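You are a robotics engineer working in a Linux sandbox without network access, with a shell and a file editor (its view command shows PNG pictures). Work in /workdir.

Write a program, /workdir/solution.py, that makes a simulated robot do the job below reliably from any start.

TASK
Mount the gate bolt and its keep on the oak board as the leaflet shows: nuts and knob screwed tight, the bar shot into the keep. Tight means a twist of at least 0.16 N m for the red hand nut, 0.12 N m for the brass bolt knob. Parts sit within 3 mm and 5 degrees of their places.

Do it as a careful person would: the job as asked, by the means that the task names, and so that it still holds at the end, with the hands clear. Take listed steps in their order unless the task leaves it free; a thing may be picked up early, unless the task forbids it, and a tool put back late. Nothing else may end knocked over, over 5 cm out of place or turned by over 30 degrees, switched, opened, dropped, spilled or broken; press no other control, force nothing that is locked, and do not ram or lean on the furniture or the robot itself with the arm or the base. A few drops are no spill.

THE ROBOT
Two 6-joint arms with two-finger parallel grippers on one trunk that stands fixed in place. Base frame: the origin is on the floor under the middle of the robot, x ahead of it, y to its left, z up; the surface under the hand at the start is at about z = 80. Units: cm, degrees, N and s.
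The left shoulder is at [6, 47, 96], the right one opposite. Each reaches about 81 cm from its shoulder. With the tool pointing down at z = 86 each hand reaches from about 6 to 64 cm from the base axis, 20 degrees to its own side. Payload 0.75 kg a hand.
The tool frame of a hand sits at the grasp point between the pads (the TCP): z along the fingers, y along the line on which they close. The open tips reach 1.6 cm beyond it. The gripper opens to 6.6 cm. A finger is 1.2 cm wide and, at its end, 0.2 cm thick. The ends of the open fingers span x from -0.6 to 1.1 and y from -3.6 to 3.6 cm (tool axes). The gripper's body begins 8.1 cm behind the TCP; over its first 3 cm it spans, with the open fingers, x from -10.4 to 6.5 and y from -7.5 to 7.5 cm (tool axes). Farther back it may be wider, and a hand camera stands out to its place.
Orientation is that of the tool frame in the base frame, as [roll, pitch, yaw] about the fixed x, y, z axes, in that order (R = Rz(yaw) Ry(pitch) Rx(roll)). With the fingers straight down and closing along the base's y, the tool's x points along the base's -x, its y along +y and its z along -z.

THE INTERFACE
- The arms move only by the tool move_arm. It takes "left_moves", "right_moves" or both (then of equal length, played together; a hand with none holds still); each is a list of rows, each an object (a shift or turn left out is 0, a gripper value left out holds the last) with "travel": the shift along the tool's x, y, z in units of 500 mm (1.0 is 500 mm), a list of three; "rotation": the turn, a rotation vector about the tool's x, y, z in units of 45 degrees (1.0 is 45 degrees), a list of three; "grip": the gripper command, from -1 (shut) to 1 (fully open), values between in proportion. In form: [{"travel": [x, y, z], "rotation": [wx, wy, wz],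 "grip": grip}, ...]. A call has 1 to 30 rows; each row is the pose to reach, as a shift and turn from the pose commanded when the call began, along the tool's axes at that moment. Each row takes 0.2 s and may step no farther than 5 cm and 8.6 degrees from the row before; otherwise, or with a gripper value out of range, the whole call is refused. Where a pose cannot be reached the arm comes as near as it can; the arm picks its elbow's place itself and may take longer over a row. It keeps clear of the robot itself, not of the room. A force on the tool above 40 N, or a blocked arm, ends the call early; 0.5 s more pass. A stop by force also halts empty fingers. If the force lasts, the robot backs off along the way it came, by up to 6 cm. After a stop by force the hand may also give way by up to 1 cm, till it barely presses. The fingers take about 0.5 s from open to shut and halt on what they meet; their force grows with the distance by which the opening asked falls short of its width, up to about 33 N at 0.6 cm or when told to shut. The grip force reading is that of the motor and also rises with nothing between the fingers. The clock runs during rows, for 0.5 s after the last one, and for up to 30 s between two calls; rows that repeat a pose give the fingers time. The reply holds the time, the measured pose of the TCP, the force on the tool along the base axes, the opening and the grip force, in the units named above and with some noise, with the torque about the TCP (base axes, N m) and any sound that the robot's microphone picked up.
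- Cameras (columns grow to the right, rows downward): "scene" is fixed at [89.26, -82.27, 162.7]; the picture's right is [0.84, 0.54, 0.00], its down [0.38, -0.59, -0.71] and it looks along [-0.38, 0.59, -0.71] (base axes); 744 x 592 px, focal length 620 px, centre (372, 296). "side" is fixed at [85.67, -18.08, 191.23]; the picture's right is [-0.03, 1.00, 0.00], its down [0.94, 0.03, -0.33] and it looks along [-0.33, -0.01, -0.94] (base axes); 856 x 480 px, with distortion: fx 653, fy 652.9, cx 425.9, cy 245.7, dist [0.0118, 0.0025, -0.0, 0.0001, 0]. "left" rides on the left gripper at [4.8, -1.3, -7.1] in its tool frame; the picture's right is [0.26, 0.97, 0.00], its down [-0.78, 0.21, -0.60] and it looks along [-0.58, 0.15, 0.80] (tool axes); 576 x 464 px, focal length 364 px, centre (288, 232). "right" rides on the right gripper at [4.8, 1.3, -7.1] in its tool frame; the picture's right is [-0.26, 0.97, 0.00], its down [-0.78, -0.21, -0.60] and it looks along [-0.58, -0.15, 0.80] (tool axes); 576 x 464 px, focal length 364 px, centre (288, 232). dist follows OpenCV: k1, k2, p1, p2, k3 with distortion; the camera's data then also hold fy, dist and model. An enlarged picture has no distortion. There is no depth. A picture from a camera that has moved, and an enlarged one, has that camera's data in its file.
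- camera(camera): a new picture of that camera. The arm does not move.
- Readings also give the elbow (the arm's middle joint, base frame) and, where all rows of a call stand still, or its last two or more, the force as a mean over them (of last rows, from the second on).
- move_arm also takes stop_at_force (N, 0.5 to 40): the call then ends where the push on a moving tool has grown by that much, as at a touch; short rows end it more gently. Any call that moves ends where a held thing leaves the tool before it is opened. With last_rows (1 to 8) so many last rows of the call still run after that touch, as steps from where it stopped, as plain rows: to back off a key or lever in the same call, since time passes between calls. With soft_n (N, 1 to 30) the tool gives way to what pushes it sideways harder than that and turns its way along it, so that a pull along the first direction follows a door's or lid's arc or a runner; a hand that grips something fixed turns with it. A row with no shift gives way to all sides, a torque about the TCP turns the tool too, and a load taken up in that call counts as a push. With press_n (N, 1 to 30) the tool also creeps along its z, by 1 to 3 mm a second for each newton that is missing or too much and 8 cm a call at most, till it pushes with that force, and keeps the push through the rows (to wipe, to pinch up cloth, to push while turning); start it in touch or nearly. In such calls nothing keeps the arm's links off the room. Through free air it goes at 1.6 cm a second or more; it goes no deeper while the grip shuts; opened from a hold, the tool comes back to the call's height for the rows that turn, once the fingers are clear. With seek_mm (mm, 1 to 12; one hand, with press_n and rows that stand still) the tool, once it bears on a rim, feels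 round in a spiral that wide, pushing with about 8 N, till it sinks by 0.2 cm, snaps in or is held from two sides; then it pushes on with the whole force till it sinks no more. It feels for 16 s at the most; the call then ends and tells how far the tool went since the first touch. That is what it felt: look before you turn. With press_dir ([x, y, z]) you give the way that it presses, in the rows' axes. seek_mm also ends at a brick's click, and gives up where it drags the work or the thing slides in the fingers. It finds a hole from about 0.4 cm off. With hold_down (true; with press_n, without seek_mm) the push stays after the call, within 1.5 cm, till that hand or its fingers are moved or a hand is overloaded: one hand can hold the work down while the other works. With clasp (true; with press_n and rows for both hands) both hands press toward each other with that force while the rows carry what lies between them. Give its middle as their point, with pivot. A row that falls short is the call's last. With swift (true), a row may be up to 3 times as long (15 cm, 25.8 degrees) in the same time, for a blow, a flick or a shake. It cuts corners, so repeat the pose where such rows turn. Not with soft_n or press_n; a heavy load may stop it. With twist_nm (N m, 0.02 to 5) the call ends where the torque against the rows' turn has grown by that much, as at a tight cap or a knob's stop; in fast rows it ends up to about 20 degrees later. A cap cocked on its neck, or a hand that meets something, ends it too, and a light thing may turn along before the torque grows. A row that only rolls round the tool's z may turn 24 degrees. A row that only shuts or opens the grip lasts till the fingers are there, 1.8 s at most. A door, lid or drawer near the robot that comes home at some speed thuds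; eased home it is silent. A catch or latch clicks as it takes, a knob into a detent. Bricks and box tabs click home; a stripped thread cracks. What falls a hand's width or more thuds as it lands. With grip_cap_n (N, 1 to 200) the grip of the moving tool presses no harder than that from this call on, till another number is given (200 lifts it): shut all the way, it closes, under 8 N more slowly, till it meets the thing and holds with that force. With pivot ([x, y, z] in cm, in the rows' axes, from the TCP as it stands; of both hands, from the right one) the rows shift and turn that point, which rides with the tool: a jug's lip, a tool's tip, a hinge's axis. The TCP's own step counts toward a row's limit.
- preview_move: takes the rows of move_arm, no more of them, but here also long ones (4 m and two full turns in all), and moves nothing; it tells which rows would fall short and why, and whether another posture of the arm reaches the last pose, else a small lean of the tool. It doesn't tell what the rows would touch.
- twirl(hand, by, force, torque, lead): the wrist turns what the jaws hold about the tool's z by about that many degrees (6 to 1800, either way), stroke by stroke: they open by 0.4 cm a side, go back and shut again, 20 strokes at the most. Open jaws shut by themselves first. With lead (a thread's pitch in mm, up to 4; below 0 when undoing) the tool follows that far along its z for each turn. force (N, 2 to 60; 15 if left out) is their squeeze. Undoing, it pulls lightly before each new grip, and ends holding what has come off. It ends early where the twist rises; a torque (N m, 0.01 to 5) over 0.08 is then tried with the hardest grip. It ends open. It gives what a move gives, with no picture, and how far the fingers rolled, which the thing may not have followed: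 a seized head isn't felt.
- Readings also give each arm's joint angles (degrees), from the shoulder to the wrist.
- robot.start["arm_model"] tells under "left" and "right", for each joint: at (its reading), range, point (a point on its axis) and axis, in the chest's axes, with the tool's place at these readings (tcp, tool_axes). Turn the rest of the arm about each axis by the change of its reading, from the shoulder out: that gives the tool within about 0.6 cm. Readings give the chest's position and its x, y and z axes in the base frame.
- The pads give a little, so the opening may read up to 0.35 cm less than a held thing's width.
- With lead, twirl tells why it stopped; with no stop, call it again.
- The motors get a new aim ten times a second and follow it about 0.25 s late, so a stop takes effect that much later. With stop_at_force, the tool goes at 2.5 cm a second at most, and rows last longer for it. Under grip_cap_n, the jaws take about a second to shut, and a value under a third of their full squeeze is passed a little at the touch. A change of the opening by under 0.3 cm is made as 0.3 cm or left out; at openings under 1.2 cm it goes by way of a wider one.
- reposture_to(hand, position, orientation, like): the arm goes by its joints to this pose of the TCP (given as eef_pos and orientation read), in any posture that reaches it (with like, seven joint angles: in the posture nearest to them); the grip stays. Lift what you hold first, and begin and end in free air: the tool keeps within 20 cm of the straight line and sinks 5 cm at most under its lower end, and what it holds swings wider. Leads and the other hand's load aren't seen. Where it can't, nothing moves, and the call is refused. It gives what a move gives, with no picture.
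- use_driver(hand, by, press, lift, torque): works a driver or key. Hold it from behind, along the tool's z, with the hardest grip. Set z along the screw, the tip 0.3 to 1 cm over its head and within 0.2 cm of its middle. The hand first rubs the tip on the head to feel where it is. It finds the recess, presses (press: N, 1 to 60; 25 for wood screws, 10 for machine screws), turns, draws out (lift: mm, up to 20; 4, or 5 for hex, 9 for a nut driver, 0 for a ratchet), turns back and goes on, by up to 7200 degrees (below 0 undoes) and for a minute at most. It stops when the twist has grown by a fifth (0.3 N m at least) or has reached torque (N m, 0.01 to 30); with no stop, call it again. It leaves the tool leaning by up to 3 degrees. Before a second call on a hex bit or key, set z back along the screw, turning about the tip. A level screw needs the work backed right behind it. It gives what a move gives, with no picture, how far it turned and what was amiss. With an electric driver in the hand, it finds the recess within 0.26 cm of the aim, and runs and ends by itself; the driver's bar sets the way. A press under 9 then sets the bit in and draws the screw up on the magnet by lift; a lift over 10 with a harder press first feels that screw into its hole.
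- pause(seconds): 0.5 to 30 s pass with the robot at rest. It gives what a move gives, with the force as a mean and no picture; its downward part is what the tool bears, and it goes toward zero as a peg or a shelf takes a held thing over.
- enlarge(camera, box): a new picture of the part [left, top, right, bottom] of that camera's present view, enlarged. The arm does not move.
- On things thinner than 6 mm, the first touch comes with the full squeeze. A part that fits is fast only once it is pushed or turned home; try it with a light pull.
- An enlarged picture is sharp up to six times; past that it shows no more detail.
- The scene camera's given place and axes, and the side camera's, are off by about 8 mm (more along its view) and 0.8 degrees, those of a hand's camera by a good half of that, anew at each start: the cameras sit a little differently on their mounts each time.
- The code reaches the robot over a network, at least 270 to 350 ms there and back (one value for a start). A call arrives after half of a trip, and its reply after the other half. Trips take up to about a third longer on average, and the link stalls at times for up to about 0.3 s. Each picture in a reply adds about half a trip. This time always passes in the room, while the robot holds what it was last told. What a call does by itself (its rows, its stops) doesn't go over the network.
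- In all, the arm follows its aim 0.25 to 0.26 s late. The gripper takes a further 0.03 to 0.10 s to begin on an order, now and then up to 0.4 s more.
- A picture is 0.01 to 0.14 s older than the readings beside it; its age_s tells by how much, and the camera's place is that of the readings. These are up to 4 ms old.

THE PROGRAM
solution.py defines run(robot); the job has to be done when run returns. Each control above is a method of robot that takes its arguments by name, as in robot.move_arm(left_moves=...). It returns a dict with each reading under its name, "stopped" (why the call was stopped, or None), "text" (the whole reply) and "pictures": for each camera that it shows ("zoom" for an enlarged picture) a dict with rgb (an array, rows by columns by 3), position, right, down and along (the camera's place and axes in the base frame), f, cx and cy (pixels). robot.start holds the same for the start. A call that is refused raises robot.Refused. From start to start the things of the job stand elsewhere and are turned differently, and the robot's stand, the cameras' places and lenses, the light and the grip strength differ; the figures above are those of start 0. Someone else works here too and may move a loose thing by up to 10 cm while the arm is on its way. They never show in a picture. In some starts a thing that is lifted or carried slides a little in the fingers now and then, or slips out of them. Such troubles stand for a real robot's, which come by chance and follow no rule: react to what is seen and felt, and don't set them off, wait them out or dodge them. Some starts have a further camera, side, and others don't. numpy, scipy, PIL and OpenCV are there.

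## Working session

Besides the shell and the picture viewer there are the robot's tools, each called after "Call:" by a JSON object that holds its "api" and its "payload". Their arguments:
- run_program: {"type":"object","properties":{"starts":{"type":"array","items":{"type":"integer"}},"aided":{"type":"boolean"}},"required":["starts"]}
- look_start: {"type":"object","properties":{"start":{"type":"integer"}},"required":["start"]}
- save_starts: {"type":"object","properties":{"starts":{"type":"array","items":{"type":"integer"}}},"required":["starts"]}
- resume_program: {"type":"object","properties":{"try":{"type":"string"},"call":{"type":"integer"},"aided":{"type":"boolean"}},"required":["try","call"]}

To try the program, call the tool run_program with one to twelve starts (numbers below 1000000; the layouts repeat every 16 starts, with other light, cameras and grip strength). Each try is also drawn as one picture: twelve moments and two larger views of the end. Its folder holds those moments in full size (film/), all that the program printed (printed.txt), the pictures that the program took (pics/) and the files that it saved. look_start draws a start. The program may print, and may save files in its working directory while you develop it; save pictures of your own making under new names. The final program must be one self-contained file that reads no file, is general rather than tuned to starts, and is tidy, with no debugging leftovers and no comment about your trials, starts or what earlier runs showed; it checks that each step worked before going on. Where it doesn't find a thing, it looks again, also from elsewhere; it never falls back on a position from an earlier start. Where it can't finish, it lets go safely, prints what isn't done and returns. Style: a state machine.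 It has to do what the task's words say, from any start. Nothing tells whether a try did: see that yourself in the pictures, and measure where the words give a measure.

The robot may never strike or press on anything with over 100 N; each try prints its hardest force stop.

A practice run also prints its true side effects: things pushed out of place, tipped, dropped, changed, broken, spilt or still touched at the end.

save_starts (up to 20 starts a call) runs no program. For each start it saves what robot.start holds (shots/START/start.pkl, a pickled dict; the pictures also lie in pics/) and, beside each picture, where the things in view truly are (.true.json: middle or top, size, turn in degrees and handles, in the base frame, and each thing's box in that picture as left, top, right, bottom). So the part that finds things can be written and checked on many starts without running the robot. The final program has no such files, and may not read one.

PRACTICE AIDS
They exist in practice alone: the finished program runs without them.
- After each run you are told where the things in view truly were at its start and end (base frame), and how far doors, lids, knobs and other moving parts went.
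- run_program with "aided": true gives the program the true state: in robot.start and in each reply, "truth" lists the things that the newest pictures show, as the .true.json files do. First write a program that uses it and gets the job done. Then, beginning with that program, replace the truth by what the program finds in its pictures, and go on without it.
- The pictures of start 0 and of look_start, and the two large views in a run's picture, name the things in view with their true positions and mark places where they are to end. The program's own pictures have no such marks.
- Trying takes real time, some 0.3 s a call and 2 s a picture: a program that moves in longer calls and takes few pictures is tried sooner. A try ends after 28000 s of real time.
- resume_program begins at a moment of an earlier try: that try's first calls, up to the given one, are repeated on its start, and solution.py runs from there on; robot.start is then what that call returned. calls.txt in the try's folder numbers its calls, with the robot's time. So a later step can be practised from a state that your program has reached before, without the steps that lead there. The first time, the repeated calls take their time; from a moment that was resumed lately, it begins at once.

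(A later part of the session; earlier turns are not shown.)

Call:
{"api": "run_program", "payload": {"starts": [65,66,67,68,70,72,73,74,77,78]}}

```text
start 65: the program ran to its end; ended at 598 s after 280 calls; force stops 0; side effects: none; picture: runs/039_start65/film.png
truly, at the start (base frame, cm): bolt plate middle [36.4, 18.7, 82.7], turned -153.0 degrees; bolt keep middle [41.5, -8.7, 81.5], turned 2.0 degrees; square steel bar middle [27.0, 12.5, 82.3], turned -90.0 degrees; red hand nut middle [32.4, 4.6, 82.3], turned 17.0 degrees; red hand nut middle [20.4, -3.4, 81.4], turned 113.0 degrees; red hand nut middle [29.7, -4.8, 82.3], turned -20.0 degrees; brass bolt knob middle [27.0, -15.6, 81.2], turned -15.0 degrees; oak sample board middle [35.0, -25.0, 82.4], turned -90.0 degrees; gate bolt parts board middle [32.0, 5.5, 80.9], turned -90.0 degrees; twenty-two millimetre spanner middle [48.8, -13.9, 80.4], turned -88.0 degrees; twenty-four millimetre spanner middle [49.6, -41.5, 80.5], turned 91.0 degrees; small padlock shackle middle [64.6, -23.2, 85.2], slid to 0.8 (shut 0.0, open 0.8); blue padlock shackle middle [57.5, 12.5, 80.6], slid to 0.95 (shut 0.0, open 0.9); small padlock middle [64.6, -23.2, 81.6], turned 145.0 degrees; blue padlock middle [61.3, 14.2, 80.9], turned -65.0 degrees
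truly, at the end (base frame, cm): bolt plate middle [35.0, -23.0, 84.6], turned 90.0 degrees; bolt keep middle [35.0, -31.7, 84.6], turned -90.0 degrees; square steel bar middle [27.0, 12.5, 82.3], turned -90.0 degrees; red hand nut middle [32.4, 4.6, 82.3], turned 17.0 degrees; red hand nut middle [20.4, -3.4, 81.4], turned 113.0 degrees; red hand nut middle [29.7, -4.8, 82.3], turned -20.0 degrees; brass bolt knob middle [27.0, -15.6, 81.2], turned -15.0 degrees; oak sample board middle [35.0, -25.0, 82.4], turned -90.0 degrees; twenty-four millimetre spanner middle [49.6, -41.5, 80.5], turned 91.0 degrees; twenty-two millimetre spanner middle [48.8, -13.9, 80.4], turned -88.0 degrees; small padlock shackle middle [64.6, -23.2, 85.2], slid to 0.8 (shut 0.0, open 0.8); gate bolt leaflet middle [32.4, -63.3, 93.3], turned -93.0 degrees; small padlock middle [64.6, -23.2, 81.6], turned 145.0 degrees; large lock nut middle [52.0, -60.5, 81.3], turned -90.0 degrees; big padlock shackle middle [66.3, -48.4, 86.2], slid to 1.05 (shut 0.0, open 1.1); big padlock middle [66.3, -48.5, 81.9], turned -82.0 degrees
truly, parts that move: small padlock shackle slides from 0 (shut) to 8 (open) mm: 8 at the start, 8 to 8 on the way, 8 at the end; blue padlock shackle slides from 0 (shut) to 9 (open) mm: 9.5 at the start, 9.5 to 9.5 on the way, 9.5 at the end; big padlock shackle slides from 0 (shut) to 11 (open) mm: 10.5 at the start, 10.5 to 10.5 on the way, 10.5 at the end; vice jaw slides from 0 (shut) to 80 (open) mm: -0 at the start, -0 to -0 on the way, -0 at the end; vice screw bar turns from 0 (shut) to 200 (open) degrees: -0 at the start, -0 to -0 on the way, -0 at the end
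[141] keep, check: the keep does not lie in its place
[188] keep, pick: the keep is not where it was
[234] keep, pick: the keep is not where it was
[280] keep, pick: the keep is not where it was
end 598s todo 6 cpu 112 rss 315

start 66: the program ran to its end; ended at 571 s after 270 calls; force stops 0; side effects: none; picture: runs/039_start66/film.png
truly, at the start (base frame, cm): bolt plate middle [52.7, 29.1, 82.0], turned -177.0 degrees; bolt keep middle [41.5, 7.3, 81.9], turned -115.0 degrees; square steel bar middle [35.4, 32.2, 81.5], turned 89.0 degrees; red hand nut middle [47.9, 16.7, 82.3], turned -93.0 degrees; red hand nut middle [41.0, 39.5, 81.4], turned -144.0 degrees; red hand nut middle [30.9, 13.3, 81.4], turned -166.0 degrees; brass bolt knob middle [31.0, 4.9, 81.2], turned -115.0 degrees; oak sample board middle [45.0, -10.0, 82.4], turned -90.0 degrees; gate bolt parts board middle [43.0, 19.4, 80.9], turned -93.0 degrees; twenty-two millimetre spanner middle [58.8, 1.1, 80.4], turned -88.0 degrees
truly, at the end (base frame, cm): bolt plate middle [45.1, -8.0, 84.6], turned 89.0 degrees; bolt keep middle [45.0, -16.7, 84.6], turned -91.0 degrees; square steel bar middle [35.4, 32.2, 81.5], turned 89.0 degrees; red hand nut middle [47.9, 16.7, 82.3], turned -93.0 degrees; red hand nut middle [41.0, 39.5, 81.4], turned -144.0 degrees; red hand nut middle [30.9, 13.3, 81.4], turned -166.0 degrees; brass bolt knob middle [31.0, 4.9, 81.2], turned -115.0 degrees; oak sample board middle [45.0, -10.0, 82.4], turned -90.0 degrees; twenty-four millimetre spanner middle [59.6, -26.5, 80.5], turned 91.0 degrees; twenty-two millimetre spanner middle [58.8, 1.1, 80.4], turned -88.0 degrees; small padlock shackle middle [74.6, -8.2, 85.2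], slid to 0.8 (shut 0.0, open 0.8); gate bolt leaflet middle [44.3, -47.1, 93.3], turned -90.0 degrees; small padlock middle [74.6, -8.2, 81.6], turned 145.0 degrees; gate bolt parts board middle [43.0, 19.4, 80.9], turned -93.0 degrees; seventeen millimetre spanner middle [82.1, 0.7, 80.3], turned -109.0 degrees
truly, parts that move: small padlock shackle slides from 0 (shut) to 8 (open) mm: 8 at the start, 8 to 8 on the way, 8 at the end; big padlock shackle slides from 0 (shut) to 11 (open) mm: 10.5 at the start, 10.5 to 10.5 on the way, 10.5 at the end; blue padlock shackle slides from 0 (shut) to 9 (open) mm: 9.5 at the start, 9.5 to 9.5 on the way, 9.5 at the end; vice jaw slides from 0 (shut) to 80 (open) mm: -0 at the start, -0 to -0 on the way, -0 at the end
[133] keep, check: the keep does not lie in its place
[180] keep, pick: the keep is not where it was
[225] keep, pick: the keep is not where it was
[270] keep, pick: the keep is not where it was
end 570s todo 6 cpu 108 rss 313

start 67: the program ran to its end; ended at 1890 s after 900 calls; force stops 0; side effects: none; picture: runs/039_start67/film.png
truly, at the start (base frame, cm): bolt plate middle [45.1, 22.9, 81.9], turned -162.0 degrees; bolt keep middle [46.7, -11.3, 81.6], turned 84.0 degrees; square steel bar middle [32.0, 12.5, 82.3], turned -90.0 degrees; red hand nut middle [42.0, 3.0, 82.3], turned -90.0 degrees; red hand nut middle [60.4, -14.6, 81.4], turned 97.0 degrees; red hand nut middle [27.5, 23.9, 81.4], turned -14.0 degrees; brass bolt knob middle [47.5, 7.1, 81.2], turned -119.0 degrees; gate bolt parts board middle [37.0, 5.5, 80.9], turned -90.0 degrees; oak sample board middle [40.0, -25.0, 82.4], turned -90.0 degrees; twenty-two millimetre spanner middle [53.8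, -13.9, 80.4], turned -88.0 degrees; blue padlock shackle middle [62.5, 12.5, 80.6], slid to 0.95 (shut 0.0, open 0.9); blue padlock middle [66.3, 14.2, 80.9], turned -65.0 degrees; blue padlock key middle [68.2, 15.1, 80.9], turned -65.0 degrees; twenty-four millimetre spanner middle [54.6, -41.5, 80.5], turned 91.0 degrees
truly, at the end (base frame, cm): bolt plate middle [39.9, -22.0, 84.6], turned 89.0 degrees; bolt keep middle [39.7, -30.8, 84.6], turned -91.0 degrees; square steel bar middle [39.8, -23.9, 84.5], turned 89.0 degrees; red hand nut middle [41.8, -21.0, 85.3], turned 25.0 degrees; red hand nut middle [37.7, -30.7, 85.3], turned -100.0 degrees; red hand nut middle [37.8, -23.0, 85.3], turned -64.0 degrees; brass bolt knob middle [39.8, -23.9, 86.9], turned -59.0 degrees; oak sample board middle [39.8, -24.0, 82.4], turned -91.0 degrees
truly, parts that move: blue padlock shackle slides from 0 (shut) to 9 (open) mm: 9.5 at the start, 9.5 to 9.5 on the way, 9.5 at the end; small padlock shackle slides from 0 (shut) to 8 (open) mm: 8 at the start, 8 to 8 on the way, 8 at the end; vice jaw slides from 0 (shut) to 80 (open) mm: -0 at the start, -0 to -0 on the way, -0 at the end; vice screw bar turns from 0 (shut) to 200 (open) degrees: -0 at the start, -0 to -0 on the way, -0 at the end; green padlock shackle slides from 0 (shut) to 8 (open) mm: 8 at the start, 8 to 8 on the way, 8 at the end; big padlock shackle slides from 0 (shut) to 11 (open) mm: 10.5 at the start, 10.5 to 10.5 on the way, 10.5 at the end
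end 1890s todo 0 cpu 153 rss 302

start 68: the program ran to its end; ended at 1896 s after 915 calls; force stops 0; side effects: none; picture: runs/039_start68/film.png
truly, at the start (base frame, cm): bolt plate middle [54.4, 12.5, 81.5], turned -111.0 degrees; bolt keep middle [54.6, -18.8, 81.0], turned -85.0 degrees; square steel bar middle [30.4, 9.0, 80.6], turned 94.0 degrees; red hand nut middle [45.2, -1.3, 82.3], turned -47.0 degrees; red hand nut middle [31.2, -7.7, 81.4], turned 12.0 degrees; red hand nut middle [53.8, -0.7, 81.4], turned 85.0 degrees; brass bolt knob middle [32.3, -13.4, 81.2], turned 23.0 degrees; gate bolt parts board middle [42.0, 0.5, 80.9], turned -90.0 degrees; oak sample board middle [45.0, -30.0, 82.4], turned -90.0 degrees; twenty-two millimetre spanner middle [58.8, -18.9, 80.4], turned -88.0 degrees; blue padlock shackle middle [67.5, 7.5, 80.6], slid to 0.95 (shut 0.0, open 0.9); blue padlock middle [71.3, 9.2, 80.9], turned -65.0 degrees
truly, at the end (base frame, cm): bolt plate middle [44.9, -27.6, 84.6], turned -89.0 degrees; bolt keep middle [45.1, -36.3, 84.6], turned 91.0 degrees; square steel bar middle [44.9, -29.3, 84.5], turned -88.0 degrees; red hand nut middle [42.9, -28.6, 85.3], turned 82.0 degrees; red hand nut middle [46.8, -26.5, 85.3], turned 124.0 degrees; red hand nut middle [43.1, -36.3, 85.3], turned -90.0 degrees; brass bolt knob middle [44.9, -29.3, 87.5], turned -150.0 degrees; oak sample board middle [44.9, -29.6, 82.4], turned -89.0 degrees
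truly, parts that move: blue padlock shackle slides from 0 (shut) to 9 (open) mm: 9.5 at the start, 9.5 to 9.5 on the way, 9.5 at the end; small padlock shackle slides from 0 (shut) to 8 (open) mm: 8 at the start, 8 to 8 on the way, 8 at the end; vice jaw slides from 0 (shut) to 80 (open) mm: -0 at the start, -0 to -0 on the way, -0 at the end; vice screw bar turns from 0 (shut) to 200 (open) degrees: -0 at the start, -0 to -0 on the way, -0 at the end; green padlock shackle slides from 0 (shut) to 8 (open) mm: 8 at the start, 8 to 8 on the way, 8 at the end; big padlock shackle slides from 0 (shut) to 11 (open) mm: 10.5 at the start, 10.5 to 10.5 on the way, 10.5 at the end
[550] bar, pick: the bar is not seen in the left hand
[783] knob, seat: the right arm stopped in row 6 (right hand): the held thing left the tool; the commanded pose is now the measured one
[829] knob, plan: the knob is out of reach
[872] knob, plan: the knob is out of reach
[915] knob, plan: the knob is out of reach
end 1896s todo 1 cpu 238 rss 313

start 70: the program ran to its end; ended at 2439 s after 1247 calls; force stops 0; side effects: none; picture: runs/039_start70/film.png
truly, at the start (base frame, cm): bolt plate middle [46.0, 28.7, 82.4], turned 21.0 degrees; bolt keep middle [34.0, 2.9, 81.9], turned -33.0 degrees; square steel bar middle [35.8, 20.8, 82.3], turned -87.0 degrees; red hand nut middle [40.5, 9.9, 82.3], turned 57.0 degrees; red hand nut middle [59.2, 15.1, 81.4], turned 137.0 degrees; red hand nut middle [53.4, -1.0, 81.4], turned 12.0 degrees; brass bolt knob middle [55.1, 8.6, 81.2], turned 84.0 degrees; oak sample board middle [45.0, -15.0, 82.4], turned -90.0 degrees; gate bolt parts board middle [41.1, 14.1, 80.9], turned -87.0 degrees; twenty-two millimetre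 spanner middle [58.8, -3.9, 80.4], turned -88.0 degrees
truly, at the end (base frame, cm): bolt plate middle [41.9, -12.4, 84.6], turned 79.0 degrees; bolt keep middle [40.3, -20.9, 84.6], turned 79.0 degrees; square steel bar middle [41.6, -14.4, 84.5], turned 79.0 degrees; red hand nut middle [44.1, -11.8, 85.3], turned 62.0 degrees; red hand nut middle [39.7, -13.0, 85.3], turned -137.0 degrees; red hand nut middle [38.3, -20.6, 85.3], turned 8.0 degrees; brass bolt knob middle [41.6, -14.4, 86.9], turned 104.0 degrees; gate bolt parts board middle [41.1, 14.5, 80.9], turned -87.0 degrees; oak sample board middle [41.5, -14.4, 82.4], turned -101.0 degrees
truly, parts that move: small padlock shackle slides from 0 (shut) to 8 (open) mm: 8 at the start, 8 to 8 on the way, 8 at the end; blue padlock shackle slides from 0 (shut) to 9 (open) mm: 9.5 at the start, 9.5 to 9.5 on the way, 9.5 at the end; vice jaw slides from 0 (shut) to 80 (open) mm: -0 at the start, -0 to -0 on the way, -0 at the end; vice screw bar turns from 0 (shut) to 200 (open) degrees: -0 at the start, -0 to -0 on the way, -0 at the end; green padlock shackle slides from 0 (shut) to 8 (open) mm: 8 at the start, 8 to 8 on the way, 8 at the end; big padlock shackle slides from 0 (shut) to 11 (open) mm: 10.5 at the start, 10.5 to 10.5 on the way, 10.5 at the end
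[774] nut 3, tighten: the right hand closed to 0.0 cm, not on 2.4 cm
[988] knob, seat: the knob has tipped in the fingers
end 2439s todo 0 cpu 250 rss 323

start 72: the program ran to its end; ended at 686 s after 334 calls; force stops 0; side effects: none; picture: runs/039_start72/film.png
truly, at the start (base frame, cm): bolt plate middle [56.2, 22.5, 82.0], turned 32.0 degrees; bolt keep middle [39.1, -16.7, 81.0], turned 44.0 degrees; square steel bar middle [39.3, 13.7, 81.8], turned 55.0 degrees; red hand nut middle [52.8, 10.3, 82.3], turned -126.0 degrees; red hand nut middle [53.4, -11.6, 81.4], turned -100.0 degrees; red hand nut middle [59.9, -22.8, 81.4], turned -132.0 degrees; brass bolt knob middle [36.5, -1.2, 81.2], turned 115.0 degrees; gate bolt parts board middle [47.5, 6.3, 80.9], turned -89.0 degrees; oak sample board middle [50.0, -25.0, 82.4], turned -90.0 degrees; twenty-two millimetre spanner middle [63.8, -13.9, 80.4], turned -88.0 degrees
truly, at the end (base frame, cm): bolt plate middle [50.1, -23.0, 84.6], turned -90.0 degrees; bolt keep middle [50.0, -31.7, 84.6], turned 89.0 degrees; square steel bar middle [39.3, 13.7, 81.8], turned 55.0 degrees; red hand nut middle [52.8, 10.3, 82.3], turned -126.0 degrees; red hand nut middle [53.4, -11.6, 81.4], turned -100.0 degrees; red hand nut middle [59.9, -22.8, 81.4], turned -132.0 degrees; brass bolt knob middle [36.5, -1.2, 81.2], turned 115.0 degrees; oak sample board middle [50.0, -25.0, 82.4], turned -90.0 degrees; twenty-four millimetre spanner middle [64.6, -41.5, 80.5], turned 91.0 degrees; twenty-two millimetre spanner middle [63.8, -13.9, 80.4], turned -88.0 degrees; small padlock shackle middle [79.6, -23.2, 85.2], slid to 0.8 (shut 0.0, open 0.8); small padlock middle [79.6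, -23.2, 81.6], turned 145.0 degrees; gate bolt leaflet middle [48.7, -63.9, 93.3], turned -91.0 degrees; large lock nut middle [67.0, -60.5, 81.3], turned -90.0 degrees; big padlock shackle middle [81.3, -48.4, 86.2], slid to 1.05 (shut 0.0, open 1.1); big padlock middle [81.3, -48.5, 81.9], turned -82.0 degrees
truly, parts that move: blue padlock shackle slides from 0 (shut) to 9 (open) mm: 9.5 at the start, 9.5 to 9.5 on the way, 9.5 at the end; vice jaw slides from 0 (shut) to 80 (open) mm: -0 at the start, -0 to -0 on the way, -0 at the end; vice screw bar turns from 0 (shut) to 200 (open) degrees: -0 at the start, -0 to -0 on the way, -0 at the end; green padlock shackle slides from 0 (shut) to 8 (open) mm: 8 at the start, 8 to 8 on the way, 8 at the end; small padlock shackle slides from 0 (shut) to 8 (open) mm: 8 at the start, 8 to 8 on the way, 8 at the end; hasp turns from 0 (shut) to 175 (open) degrees: 0 at the start, 0 to 0 on the way, 0 at the end; big padlock shackle slides from 0 (shut) to 11 (open) mm: 10.5 at the start, 10.5 to 10.5 on the way, 10.5 at the end
[63] bolt plate, relay: the left arm cannot reach that far
[195] keep, check: the keep does not lie in its place
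[242] keep, pick: the keep is not where it was
[288] keep, pick: the keep is not where it was
[334] keep, pick: the keep is not where it was
end 685s todo 6 cpu 124 rss 313

start 73: the program ran to its end; ended at 1283 s after 633 calls; force stops 0; side effects: gb bolt is still touched; picture: runs/039_start73/film.png
truly, at the start (base frame, cm): bolt plate middle [44.4, 26.9, 81.6], turned -146.0 degrees; bolt keep middle [26.8, -1.8, 81.7], turned -177.0 degrees; square steel bar middle [21.5, 30.2, 81.2], turned 107.0 degrees; red hand nut middle [26.2, 13.4, 82.3], turned 170.0 degrees; red hand nut middle [54.5, 0.1, 81.4], turned 0.0 degrees; red hand nut middle [33.4, 4.4, 82.3], turned 149.0 degrees; brass bolt knob middle [22.6, 8.2, 81.4], turned 177.0 degrees; oak sample board middle [35.0, -15.0, 82.4], turned -90.0 degrees; twenty-two millimetre spanner middle [48.8, -3.9, 80.4], turned -88.0 degrees; gate bolt parts board middle [32.0, 15.5, 80.9], turned -90.0 degrees; small padlock shackle middle [64.6, -13.2, 85.2], slid to 0.8 (shut 0.0, open 0.8); small padlock middle [64.6, -13.2, 81.6], turned 145.0 degrees; twenty-four millimetre spanner middle [49.6, -31.5, 80.5], turned 91.0 degrees; blue padlock shackle middle [57.5, 22.5, 80.6], slid to 0.95 (shut 0.0, open 0.9); blue padlock middle [61.3, 24.2, 80.9], turned -65.0 degrees; seventeen millimetre spanner middle [72.1, -4.3, 80.3], turned -109.0 degrees
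truly, at the end (base frame, cm): bolt plate middle [33.7, -14.2, 84.6], turned 96.0 degrees; bolt keep middle [34.7, -22.8, 84.6], turned -84.0 degrees; square steel bar middle [30.4, 2.2, 95.9], turned -171.0 degrees; red hand nut middle [31.9, -15.4, 85.3], turned -122.0 degrees; red hand nut middle [32.8, -23.1, 85.3], turned -24.0 degrees; red hand nut middle [35.6, -13.0, 85.3], turned -143.0 degrees; brass bolt knob middle [22.6, 8.2, 81.4], turned 164.0 degrees; gate bolt parts board middle [31.9, 15.5, 80.9], turned -90.0 degrees; twenty-two millimetre spanner middle [48.8, -3.9, 80.4], turned -88.0 degrees; oak sample board middle [34.0, -16.2, 82.4], turned -83.0 degrees; blue padlock shackle middle [57.5, 22.5, 80.6], slid to 0.95 (shut 0.0, open 0.9); small padlock shackle middle [64.6, -13.2, 85.2], slid to 0.8 (shut 0.0, open 0.8); blue padlock middle [61.3, 24.2, 80.9], turned -65.0 degrees; small padlock middle [64.6, -13.2, 81.6], turned 145.0 degrees; gate bolt leaflet middle [33.6, -55.9, 93.3], turned -93.0 degrees; twenty-four millimetre spanner middle [49.6, -31.5, 80.5], turned 91.0 degrees
truly, parts that move: small padlock shackle slides from 0 (shut) to 8 (open) mm: 8 at the start, 8 to 8 on the way, 8 at the end; blue padlock shackle slides from 0 (shut) to 9 (open) mm: 9.5 at the start, 9.5 to 9.5 on the way, 9.5 at the end; big padlock shackle slides from 0 (shut) to 11 (open) mm: 10.5 at the start, 10.5 to 10.5 on the way, 10.5 at the end; vice jaw slides from 0 (shut) to 80 (open) mm: -0 at the start, -0 to -0 on the way, -0 at the end
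[623] bar, hand_over: the bar is not where it was
[627] bar, recover: the left arm cannot reach that far
[630] bar, recover: the left arm cannot reach that far
[633] bar, recover: the left arm cannot reach that far
end 1283s todo 2 cpu 98 rss 304

start 74: the program ran to its end; ended at 2083 s after 1063 calls; force stops 0; side effects: none; picture: runs/039_start74/film.png
truly, at the start (base frame, cm): bolt plate middle [36.2, 30.9, 82.2], turned 27.0 degrees; bolt keep middle [50.1, 3.2, 81.5], turned -113.0 degrees; square steel bar middle [27.0, 22.5, 82.3], turned -90.0 degrees; red hand nut middle [37.7, 11.6, 82.3], turned 109.0 degrees; red hand nut middle [54.1, 14.8, 81.4], turned 117.0 degrees; red hand nut middle [22.6, 25.8, 81.4], turned -85.0 degrees; brass bolt knob middle [44.3, 9.0, 81.2], turned 147.0 degrees; oak sample board middle [35.0, -15.0, 82.4], turned -90.0 degrees; gate bolt parts board middle [32.0, 15.5, 80.9], turned -90.0 degrees; twenty-two millimetre spanner middle [52.3, -0.9, 80.4], turned -92.0 degrees; small padlock shackle middle [64.6, -13.2, 85.2], slid to 0.8 (shut 0.0, open 0.8); small padlock middle [64.6, -13.2, 81.6], turned 145.0 degrees; blue padlock shackle middle [57.5, 22.5, 80.6], slid to 0.95 (shut 0.0, open 0.9); twenty-four millimetre spanner middle [49.6, -31.5, 80.5], turned 91.0 degrees; blue padlock middle [61.3, 24.2, 80.9], turned -65.0 degrees; seventeen millimetre spanner middle [72.1, -4.3, 80.3], turned -109.0 degrees
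truly, at the end (base frame, cm): bolt plate middle [36.2, -13.5, 84.6], turned 98.0 degrees; bolt keep middle [37.5, -22.0, 84.6], turned -82.0 degrees; square steel bar middle [36.5, -15.4, 84.5], turned 98.0 degrees; red hand nut middle [38.0, -12.2, 85.3], turned 165.0 degrees; red hand nut middle [35.5, -22.4, 85.3], turned 111.0 degrees; red hand nut middle [34.4, -14.8, 85.3], turned -13.0 degrees; brass bolt knob middle [36.5, -15.4, 86.9], turned -37.0 degrees; gate bolt leaflet middle [32.7, -52.5, 93.3], turned -94.0 degrees; gate bolt parts board middle [32.0, 15.5, 80.9], turned -90.0 degrees; oak sample board middle [36.5, -15.5, 82.4], turned -81.0 degrees
truly, parts that move: small padlock shackle slides from 0 (shut) to 8 (open) mm: 8 at the start, 8 to 8 on the way, 8 at the end; blue padlock shackle slides from 0 (shut) to 9 (open) mm: 9.5 at the start, 9.5 to 9.5 on the way, 9.5 at the end; big padlock shackle slides from 0 (shut) to 11 (open) mm: 10.5 at the start, 10.5 to 10.5 on the way, 10.5 at the end; vice jaw slides from 0 (shut) to 80 (open) mm: -0 at the start, -0 to -0 on the way, -0 at the end; vice screw bar turns from 0 (shut) to 200 (open) degrees: -0 at the start, -0 to -0 on the way, -0 at the end
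[741] nut 3, tighten: the oak board is not where it was
end 2083s todo 0 cpu 219 rss 310

start 77: the program ran to its end; ended at 1934 s after 923 calls; force stops 0; side effects: none; picture: runs/039_start77/film.png
truly, at the start (base frame, cm): bolt plate middle [50.6, 19.0, 82.4], turned 95.0 degrees; bolt keep middle [37.0, -7.1, 81.9], turned -136.0 degrees; square steel bar middle [35.6, 22.6, 81.5], turned 68.0 degrees; red hand nut middle [42.6, 6.5, 82.3], turned 7.0 degrees; red hand nut middle [42.6, -9.1, 82.3], turned 89.0 degrees; red hand nut middle [30.8, -1.8, 81.4], turned -3.0 degrees; brass bolt knob middle [34.5, 4.5, 81.2], turned 20.0 degrees; oak sample board middle [45.0, -25.0, 82.4], turned -90.0 degrees; gate bolt parts board middle [44.0, 7.3, 80.9], turned -90.0 degrees; twenty-two millimetre spanner middle [58.8, -13.9, 80.4], turned -88.0 degrees; twenty-four millimetre spanner middle [59.6, -41.5, 80.5], turned 91.0 degrees
truly, at the end (base frame, cm): bolt plate middle [45.8, -24.5, 84.6], turned -83.0 degrees; bolt keep middle [46.9, -33.1, 84.6], turned -83.0 degrees; square steel bar middle [46.1, -26.5, 84.5], turned -83.0 degrees; red hand nut middle [44.9, -33.4, 85.3], turned 165.0 degrees; red hand nut middle [43.9, -25.7, 85.3], turned -75.0 degrees; red hand nut middle [47.6, -23.2, 85.3], turned 133.0 degrees; brass bolt knob middle [46.0, -26.5, 86.9], turned 141.0 degrees; oak sample board middle [46.0, -26.5, 82.4], turned -83.0 degrees
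truly, parts that move: blue padlock shackle slides from 0 (shut) to 9 (open) mm: 9.5 at the start, 9.5 to 9.5 on the way, 9.5 at the end; small padlock shackle slides from 0 (shut) to 8 (open) mm: 8 at the start, 8 to 8 on the way, 8 at the end; vice jaw slides from 0 (shut) to 80 (open) mm: -0 at the start, -0 to -0 on the way, -0 at the end; vice screw bar turns from 0 (shut) to 200 (open) degrees: -0 at the start, -0 to -0 on the way, -0 at the end; green padlock shackle slides from 0 (shut) to 8 (open) mm: 8 at the start, 8 to 8 on the way, 8 at the end; big padlock shackle slides from 0 (shut) to 11 (open) mm: 10.5 at the start, 10.5 to 10.5 on the way, 10.5 at the end
[397] nut 3, pick: the nut is not where it was
[716] knob, seat: the knob has tipped in the fingers
end 1934s todo 0 cpu 208 rss 318

start 78: the program ran to its end; ended at 2350 s after 1060 calls; force stops 0; side effects: none; picture: runs/039_start78/film.png
truly, at the start (base frame, cm): bolt plate middle [48.4, 21.7, 81.8], turned 152.0 degrees; bolt keep middle [58.1, -13.1, 81.4], turned -35.0 degrees; square steel bar middle [49.6, 1.9, 81.5], turned 91.0 degrees; red hand nut middle [42.8, 1.3, 82.3], turned -112.0 degrees; red hand nut middle [36.9, 12.6, 82.3], turned 26.0 degrees; red hand nut middle [58.6, -1.6, 81.4], turned -147.0 degrees; brass bolt knob middle [32.0, -9.3, 81.4], turned -178.0 degrees; gate bolt parts board middle [41.2, 4.1, 80.9], turned -89.0 degrees; oak sample board middle [45.0, -30.0, 82.4], turned -90.0 degrees; twenty-two millimetre spanner middle [60.5, -18.1, 80.4], turned -90.0 degrees; blue padlock shackle middle [67.5, 7.5, 80.6], slid to 0.95 (shut 0.0, open 0.9); blue padlock middle [71.3, 9.2, 80.9], turned -65.0 degrees
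truly, at the end (base frame, cm): bolt plate middle [42.0, -29.9, 84.6], turned 90.0 degrees; bolt keep middle [42.1, -38.6, 84.6], turned -90.0 degrees; square steel bar middle [42.1, -32.0, 84.5], turned -90.0 degrees; red hand nut middle [44.1, -28.9, 85.3], turned -27.0 degrees; red hand nut middle [40.1, -30.9, 85.3], turned -48.0 degrees; red hand nut middle [40.1, -38.6, 85.3], turned -101.0 degrees; brass bolt knob middle [42.1, -32.0, 86.9], turned -70.0 degrees; oak sample board middle [42.1, -31.9, 82.4], turned -90.0 degrees
truly, parts that move: blue padlock shackle slides from 0 (shut) to 9 (open) mm: 9.5 at the start, 9.5 to 9.5 on the way, 9.5 at the end; small padlock shackle slides from 0 (shut) to 8 (open) mm: 8 at the start, 8 to 8 on the way, 8 at the end; vice jaw slides from 0 (shut) to 80 (open) mm: -0 at the start, -0 to -0 on the way, -0 at the end; vice screw bar turns from 0 (shut) to 200 (open) degrees: -0 at the start, -0 to -0 on the way, -0 at the end; big padlock shackle slides from 0 (shut) to 11 (open) mm: 10.5 at the start, 10.5 to 10.5 on the way, 10.5 at the end
[628] bar, insert: the hand cannot take the bar far enough
[710] bar, insert: the hand cannot take the bar far enough
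end 2350s todo 0 cpu 317 rss 312
```

```bash
cd /workdir; for s in 65 66 72; do echo == $s; grep -n "CHECK keep" -A8 runs/039_start$s/trace.txt | cut -c1-230 | head -12; done; echo; for s in 67 68 70 73 74 77 78; do echo == $s; grep "CHECK keep" -A4 runs/039_start$s/trace.txt | cut -c1-200 | grep "refit\|sight_"; done
```

```text
== 65
104:[139 269s] ===== CHECK keep cpu 36
105-[141 269s] sight_oak share 0.72 d[ 0.03  0.02 -0.02] [ 0.3  -0.26 -0.11] [ 34.43 -25.46  83.61] z[-0.  0.  1.] yaw-90.0
106-[141 269s] sight_marks 0.71 [-0.  0.] -0.00 | 0.71 [-0.  0.] 0.06
107-[141 269s] refit keep share 0.54 d[ 0.03 -0.06  0.99] [-11.73  -0.19   0.73] [ 6.73 -0.06  0.99] z[-0.    0.2   0.98] yaw0.7
108-[141 269s] PRINT keep, check: the keep does not lie in its place
109-[141 269s] ===== RECOVER keep cpu 37
110-[145 278s] ===== SURVEY keep cpu 37
111-[146 282s] travel right to [ 15. -30. 113.] lean 0 miss [-0.06  0.28 -0.06] q [ 62. -31. 105.  -0. 105.  62.]
112-[148 285s] travel right to [ 17. -27. 111.] lean 0 miss [-0.07 -0.06  0.38] q [ 61. -23. 104.  -0. 100.  82.]
== 66
89:[131 246s] ===== CHECK keep cpu 34
90-[133 246s] sight_oak share 0.62 d[-0.02  0.01 -0.02] [ 0.3  -0.02 -0.08] [ 44.82 -10.16  83.56] z[-0.    0.01  1.  ] yaw-90.4
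91-[133 246s] sight_marks 0.63 [-0.  0.] -0.02 | 0.61 [-0.01  0.  ] 0.33
92-[133 246s] refit keep share 0.46 d[ 0.04 -0.1   0.63] [-3.32  2.2   0.07] [6.7 0.  0. ] z[0. 0. 1.] yaw0.0
93-[133 246s] PRINT keep, check: the keep does not lie in its place
94-[133 246s] ===== RECOVER keep cpu 35
95-[137 254s] ===== SURVEY keep cpu 35
96-[138 259s] travel right to [ 15. -30. 113.] lean 0 miss [-0.01  0.54 -0.39] q [ 62. -31. 105.  -0. 105.  61.]
97-[140 262s] travel right to [ 17. -27. 111.] lean 0 miss [0.1  0.15 0.19] q [ 61. -24. 105.  -0. 100.  81.]
== 72
135:[193 370s] ===== CHECK keep cpu 55
136-[195 370s] sight_oak share 0.70 d[0.02 0.05 0.01] [ 0.32 -0.05 -0.07] [ 50.14 -25.2   83.09] z[0.01 0.02 1.  ] yaw-90.4
137-[195 370s] sight_marks 0.70 [ 0. -0.] -0.01 | 0.72 [ 0.02 -0.01] 0.22
138-[195 370s] refit keep share 0.48 d[ 0.01 -0.09  0.57] [-3.03  1.8  -0.26] [6.7 0.  0. ] z[0. 0. 1.] yaw0.0
139-[195 370s] PRINT keep, check: the keep does not lie in its place
140-[195 370s] ===== RECOVER keep cpu 56
141-[199 378s] ===== SURVEY keep cpu 56
142-[200 382s] travel right to [ 15. -30. 113.] lean 0 miss [ 0.06  0.38 -0.34] q [ 62. -31. 105.  -1. 105.  62.]
143-[202 387s] travel right to [ 17. -25. 108.] lean 0 miss [-0.09  0.08  0.08] q [ 64. -21. 108.  -1.  93.  44.]

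== 67
[139 266s] sight_oak share 0.66 d[ 0.04  0.03 -0.01] [ 0.36 -0.32 -0.11] [ 39.76 -24.61  83.78] z[-0.    0.01  1.  ] yaw-91.1
[139 266s] sight_marks 0.66 [ 0. -0.] -0.00 | 0.69 [ 0.   -0.01] 0.28
[139 266s] refit keep share 0.68 d[-0.05  0.04  0.08] [ 0.33 -0.98 -0.4 ] [6.65 0.04 0.08] z[-0.02 -0.01  1.  ] yaw-0.4
== 68
[134 242s] sight_oak share 0.69 d[0.06 0.02 0.02] [ 0.17 -0.42 -0.01] [ 45.34 -29.94  83.57] z[-0.  0.  1.] yaw-90.3
[134 242s] sight_marks 0.67 [ 0.01 -0.  ] -0.00 | 0.68 [ 0.01 -0.01] 0.10
[134 242s] refit keep share 0.76 d[-0.03  0.04  0.06] [-0.29 -0.35 -0.4 ] [6.67 0.04 0.06] z[-0.01  0.01  1.  ] yaw-0.4
== 70
[131 240s] sight_oak share 0.62 d[-0.02 -0.05  0.02] [ 0.35 -0.07 -0.49] [ 45.95 -14.54  83.62] z[-0.  0.  1.] yaw-89.7
[131 240s] sight_marks 0.62 [ 0. -0.] -0.00 | 0.66 [ 0.02 -0.01] 0.11
[131 240s] refit keep share 0.59 d[-0.08 -0.01  0.01] [ 0.16  1.18 -0.21] [ 6.62 -0.01  0.01] z[ 0.02 -0.    1.  ] yaw-0.2
== 73
[125 225s] sight_oak share 0.69 d[0.01 0.02 0.  ] [ 0.41 -0.44 -0.13] [ 35.57 -14.53  83.62] z[-0.  0.  1.] yaw-88.9
[125 225s] sight_marks 0.69 [0. 0.] 0.02 | 0.67 [ 0.01 -0.  ] -0.38
[125 225s] refit keep share 0.62 d[-0.    0.04  0.09] [-0.72 -1.5   0.87] [6.7  0.04 0.09] z[-0.03  0.01  1.  ] yaw0.9
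== 74
[138 251s] sight_oak share 0.64 d[-0.03  0.02 -0.01] [ 0.1  -0.23 -0.03] [ 35.36 -15.17  83.39] z[-0.  0.  1.] yaw-90.4
[138 251s] sight_marks 0.63 [ 0. -0.] -0.00 | 0.60 [-0. -0.] 0.17
[138 251s] refit keep share 0.54 d[0.02 0.04 0.02] [-0.97  0.66 -0.29] [6.72 0.04 0.02] z[0.01 0.02 1.  ] yaw-0.3
== 77
[132 234s] sight_oak share 0.66 d[ 0.04  0.01 -0.03] [ 0.31 -0.31 -0.1 ] [ 44.82 -25.38  83.43] z[-0.    0.01  1.  ] yaw-90.2
[132 234s] sight_marks 0.65 [-0. -0.] -0.01 | 0.65 [ 0.02 -0.02] 0.01
[132 234s] refit keep share 0.59 d[-0.05  0.04  0.08] [-0.67  0.45  0.2 ] [6.65 0.04 0.08] z[0.01 0.01 1.  ] yaw0.2
== 78
[150 267s] sight_oak share 0.56 d[ 0.06  0.02 -0.01] [ 0.14 -0.26 -0.29] [ 44.51 -30.02  83.39] z[-0.    0.01  1.  ] yaw-89.2
[150 267s] sight_marks 0.56 [-0.01  0.  ] -0.01 | 0.61 [0.   0.02] -0.19
[150 267s] refit keep share 0.72 d[-0.01  0.03  0.15] [-0.35 -0.73  0.33] [6.69 0.03 0.15] z[-0.01  0.01  1.  ] yaw0.3
```

```bash
cd /workdir; cat dev/ovs.py; ls runs/039_start65/ov | head -40; python - <<'E'
import cv2,numpy as np
ims=[cv2.imread(f'/workdir/runs/039_start{s}/ov/{n:04d}_refit.jpg') for s,n in ((65,141),(66,133),(72,195),(74,138))]
cv2.imwrite('/tmp/a.png',np.vstack([np.hstack(ims[:2]),np.hstack(ims[2:])]))
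E
```

```text
import sys,cv2,numpy as np
# ovs.py RUN name[:0] ... : the zoomed half (or :0 the first half) of these overlays
t=[];run=sys.argv[1]
for a in sys.argv[2:]:
    if a.startswith('0') and '_start' in a:run=a;continue
    n,*k=a.split(':');c,*r=n.split('_');im=cv2.imread(f'/workdir/runs/{run}/ov/{int(c):04d}_{r[0]}.jpg')
    im=(im[:,:480] if k else im[:,-480:])[40:440].copy();cv2.putText(im,a,(4,22),0,.6,(255,255,255),2);t.append(im)
n=4 if len(t)>6 else 3
while len(t)%n:t.append(0*t[0])
im=np.vstack([np.hstack(t[i:i+n]) for i in range(0,len(t),n)]);cv2.imwrite('/tmp/a.png',cv2.resize(im,None,fx=.8,fy=.8,interpolation=cv2.INTER_AREA) if n==4 else im)
0050_first.jpg
0060_grasp.jpg
0062_held.jpg
0064_held.jpg
0071_first.jpg
0073_first.jpg
0081_grasp.jpg
0083_held.jpg
0086_marks.jpg
0086_oak.jpg
0088_held.jpg
0090_marks.jpg
0096_held.jpg
0098_held.jpg
0102_marks.jpg
0102_oak.jpg
0102_refit.jpg
0104_first.jpg
0107_first.jpg
0110_first.jpg
0119_grasp.jpg
0121_held.jpg
0124_marks.jpg
0124_oak.jpg
0126_held.jpg
0128_marks.jpg
0135_held.jpg
0137_held.jpg
0141_marks.jpg
0141_oak.jpg
0141_refit.jpg
0188_first.jpg
0234_first.jpg
0280_first.jpg
```

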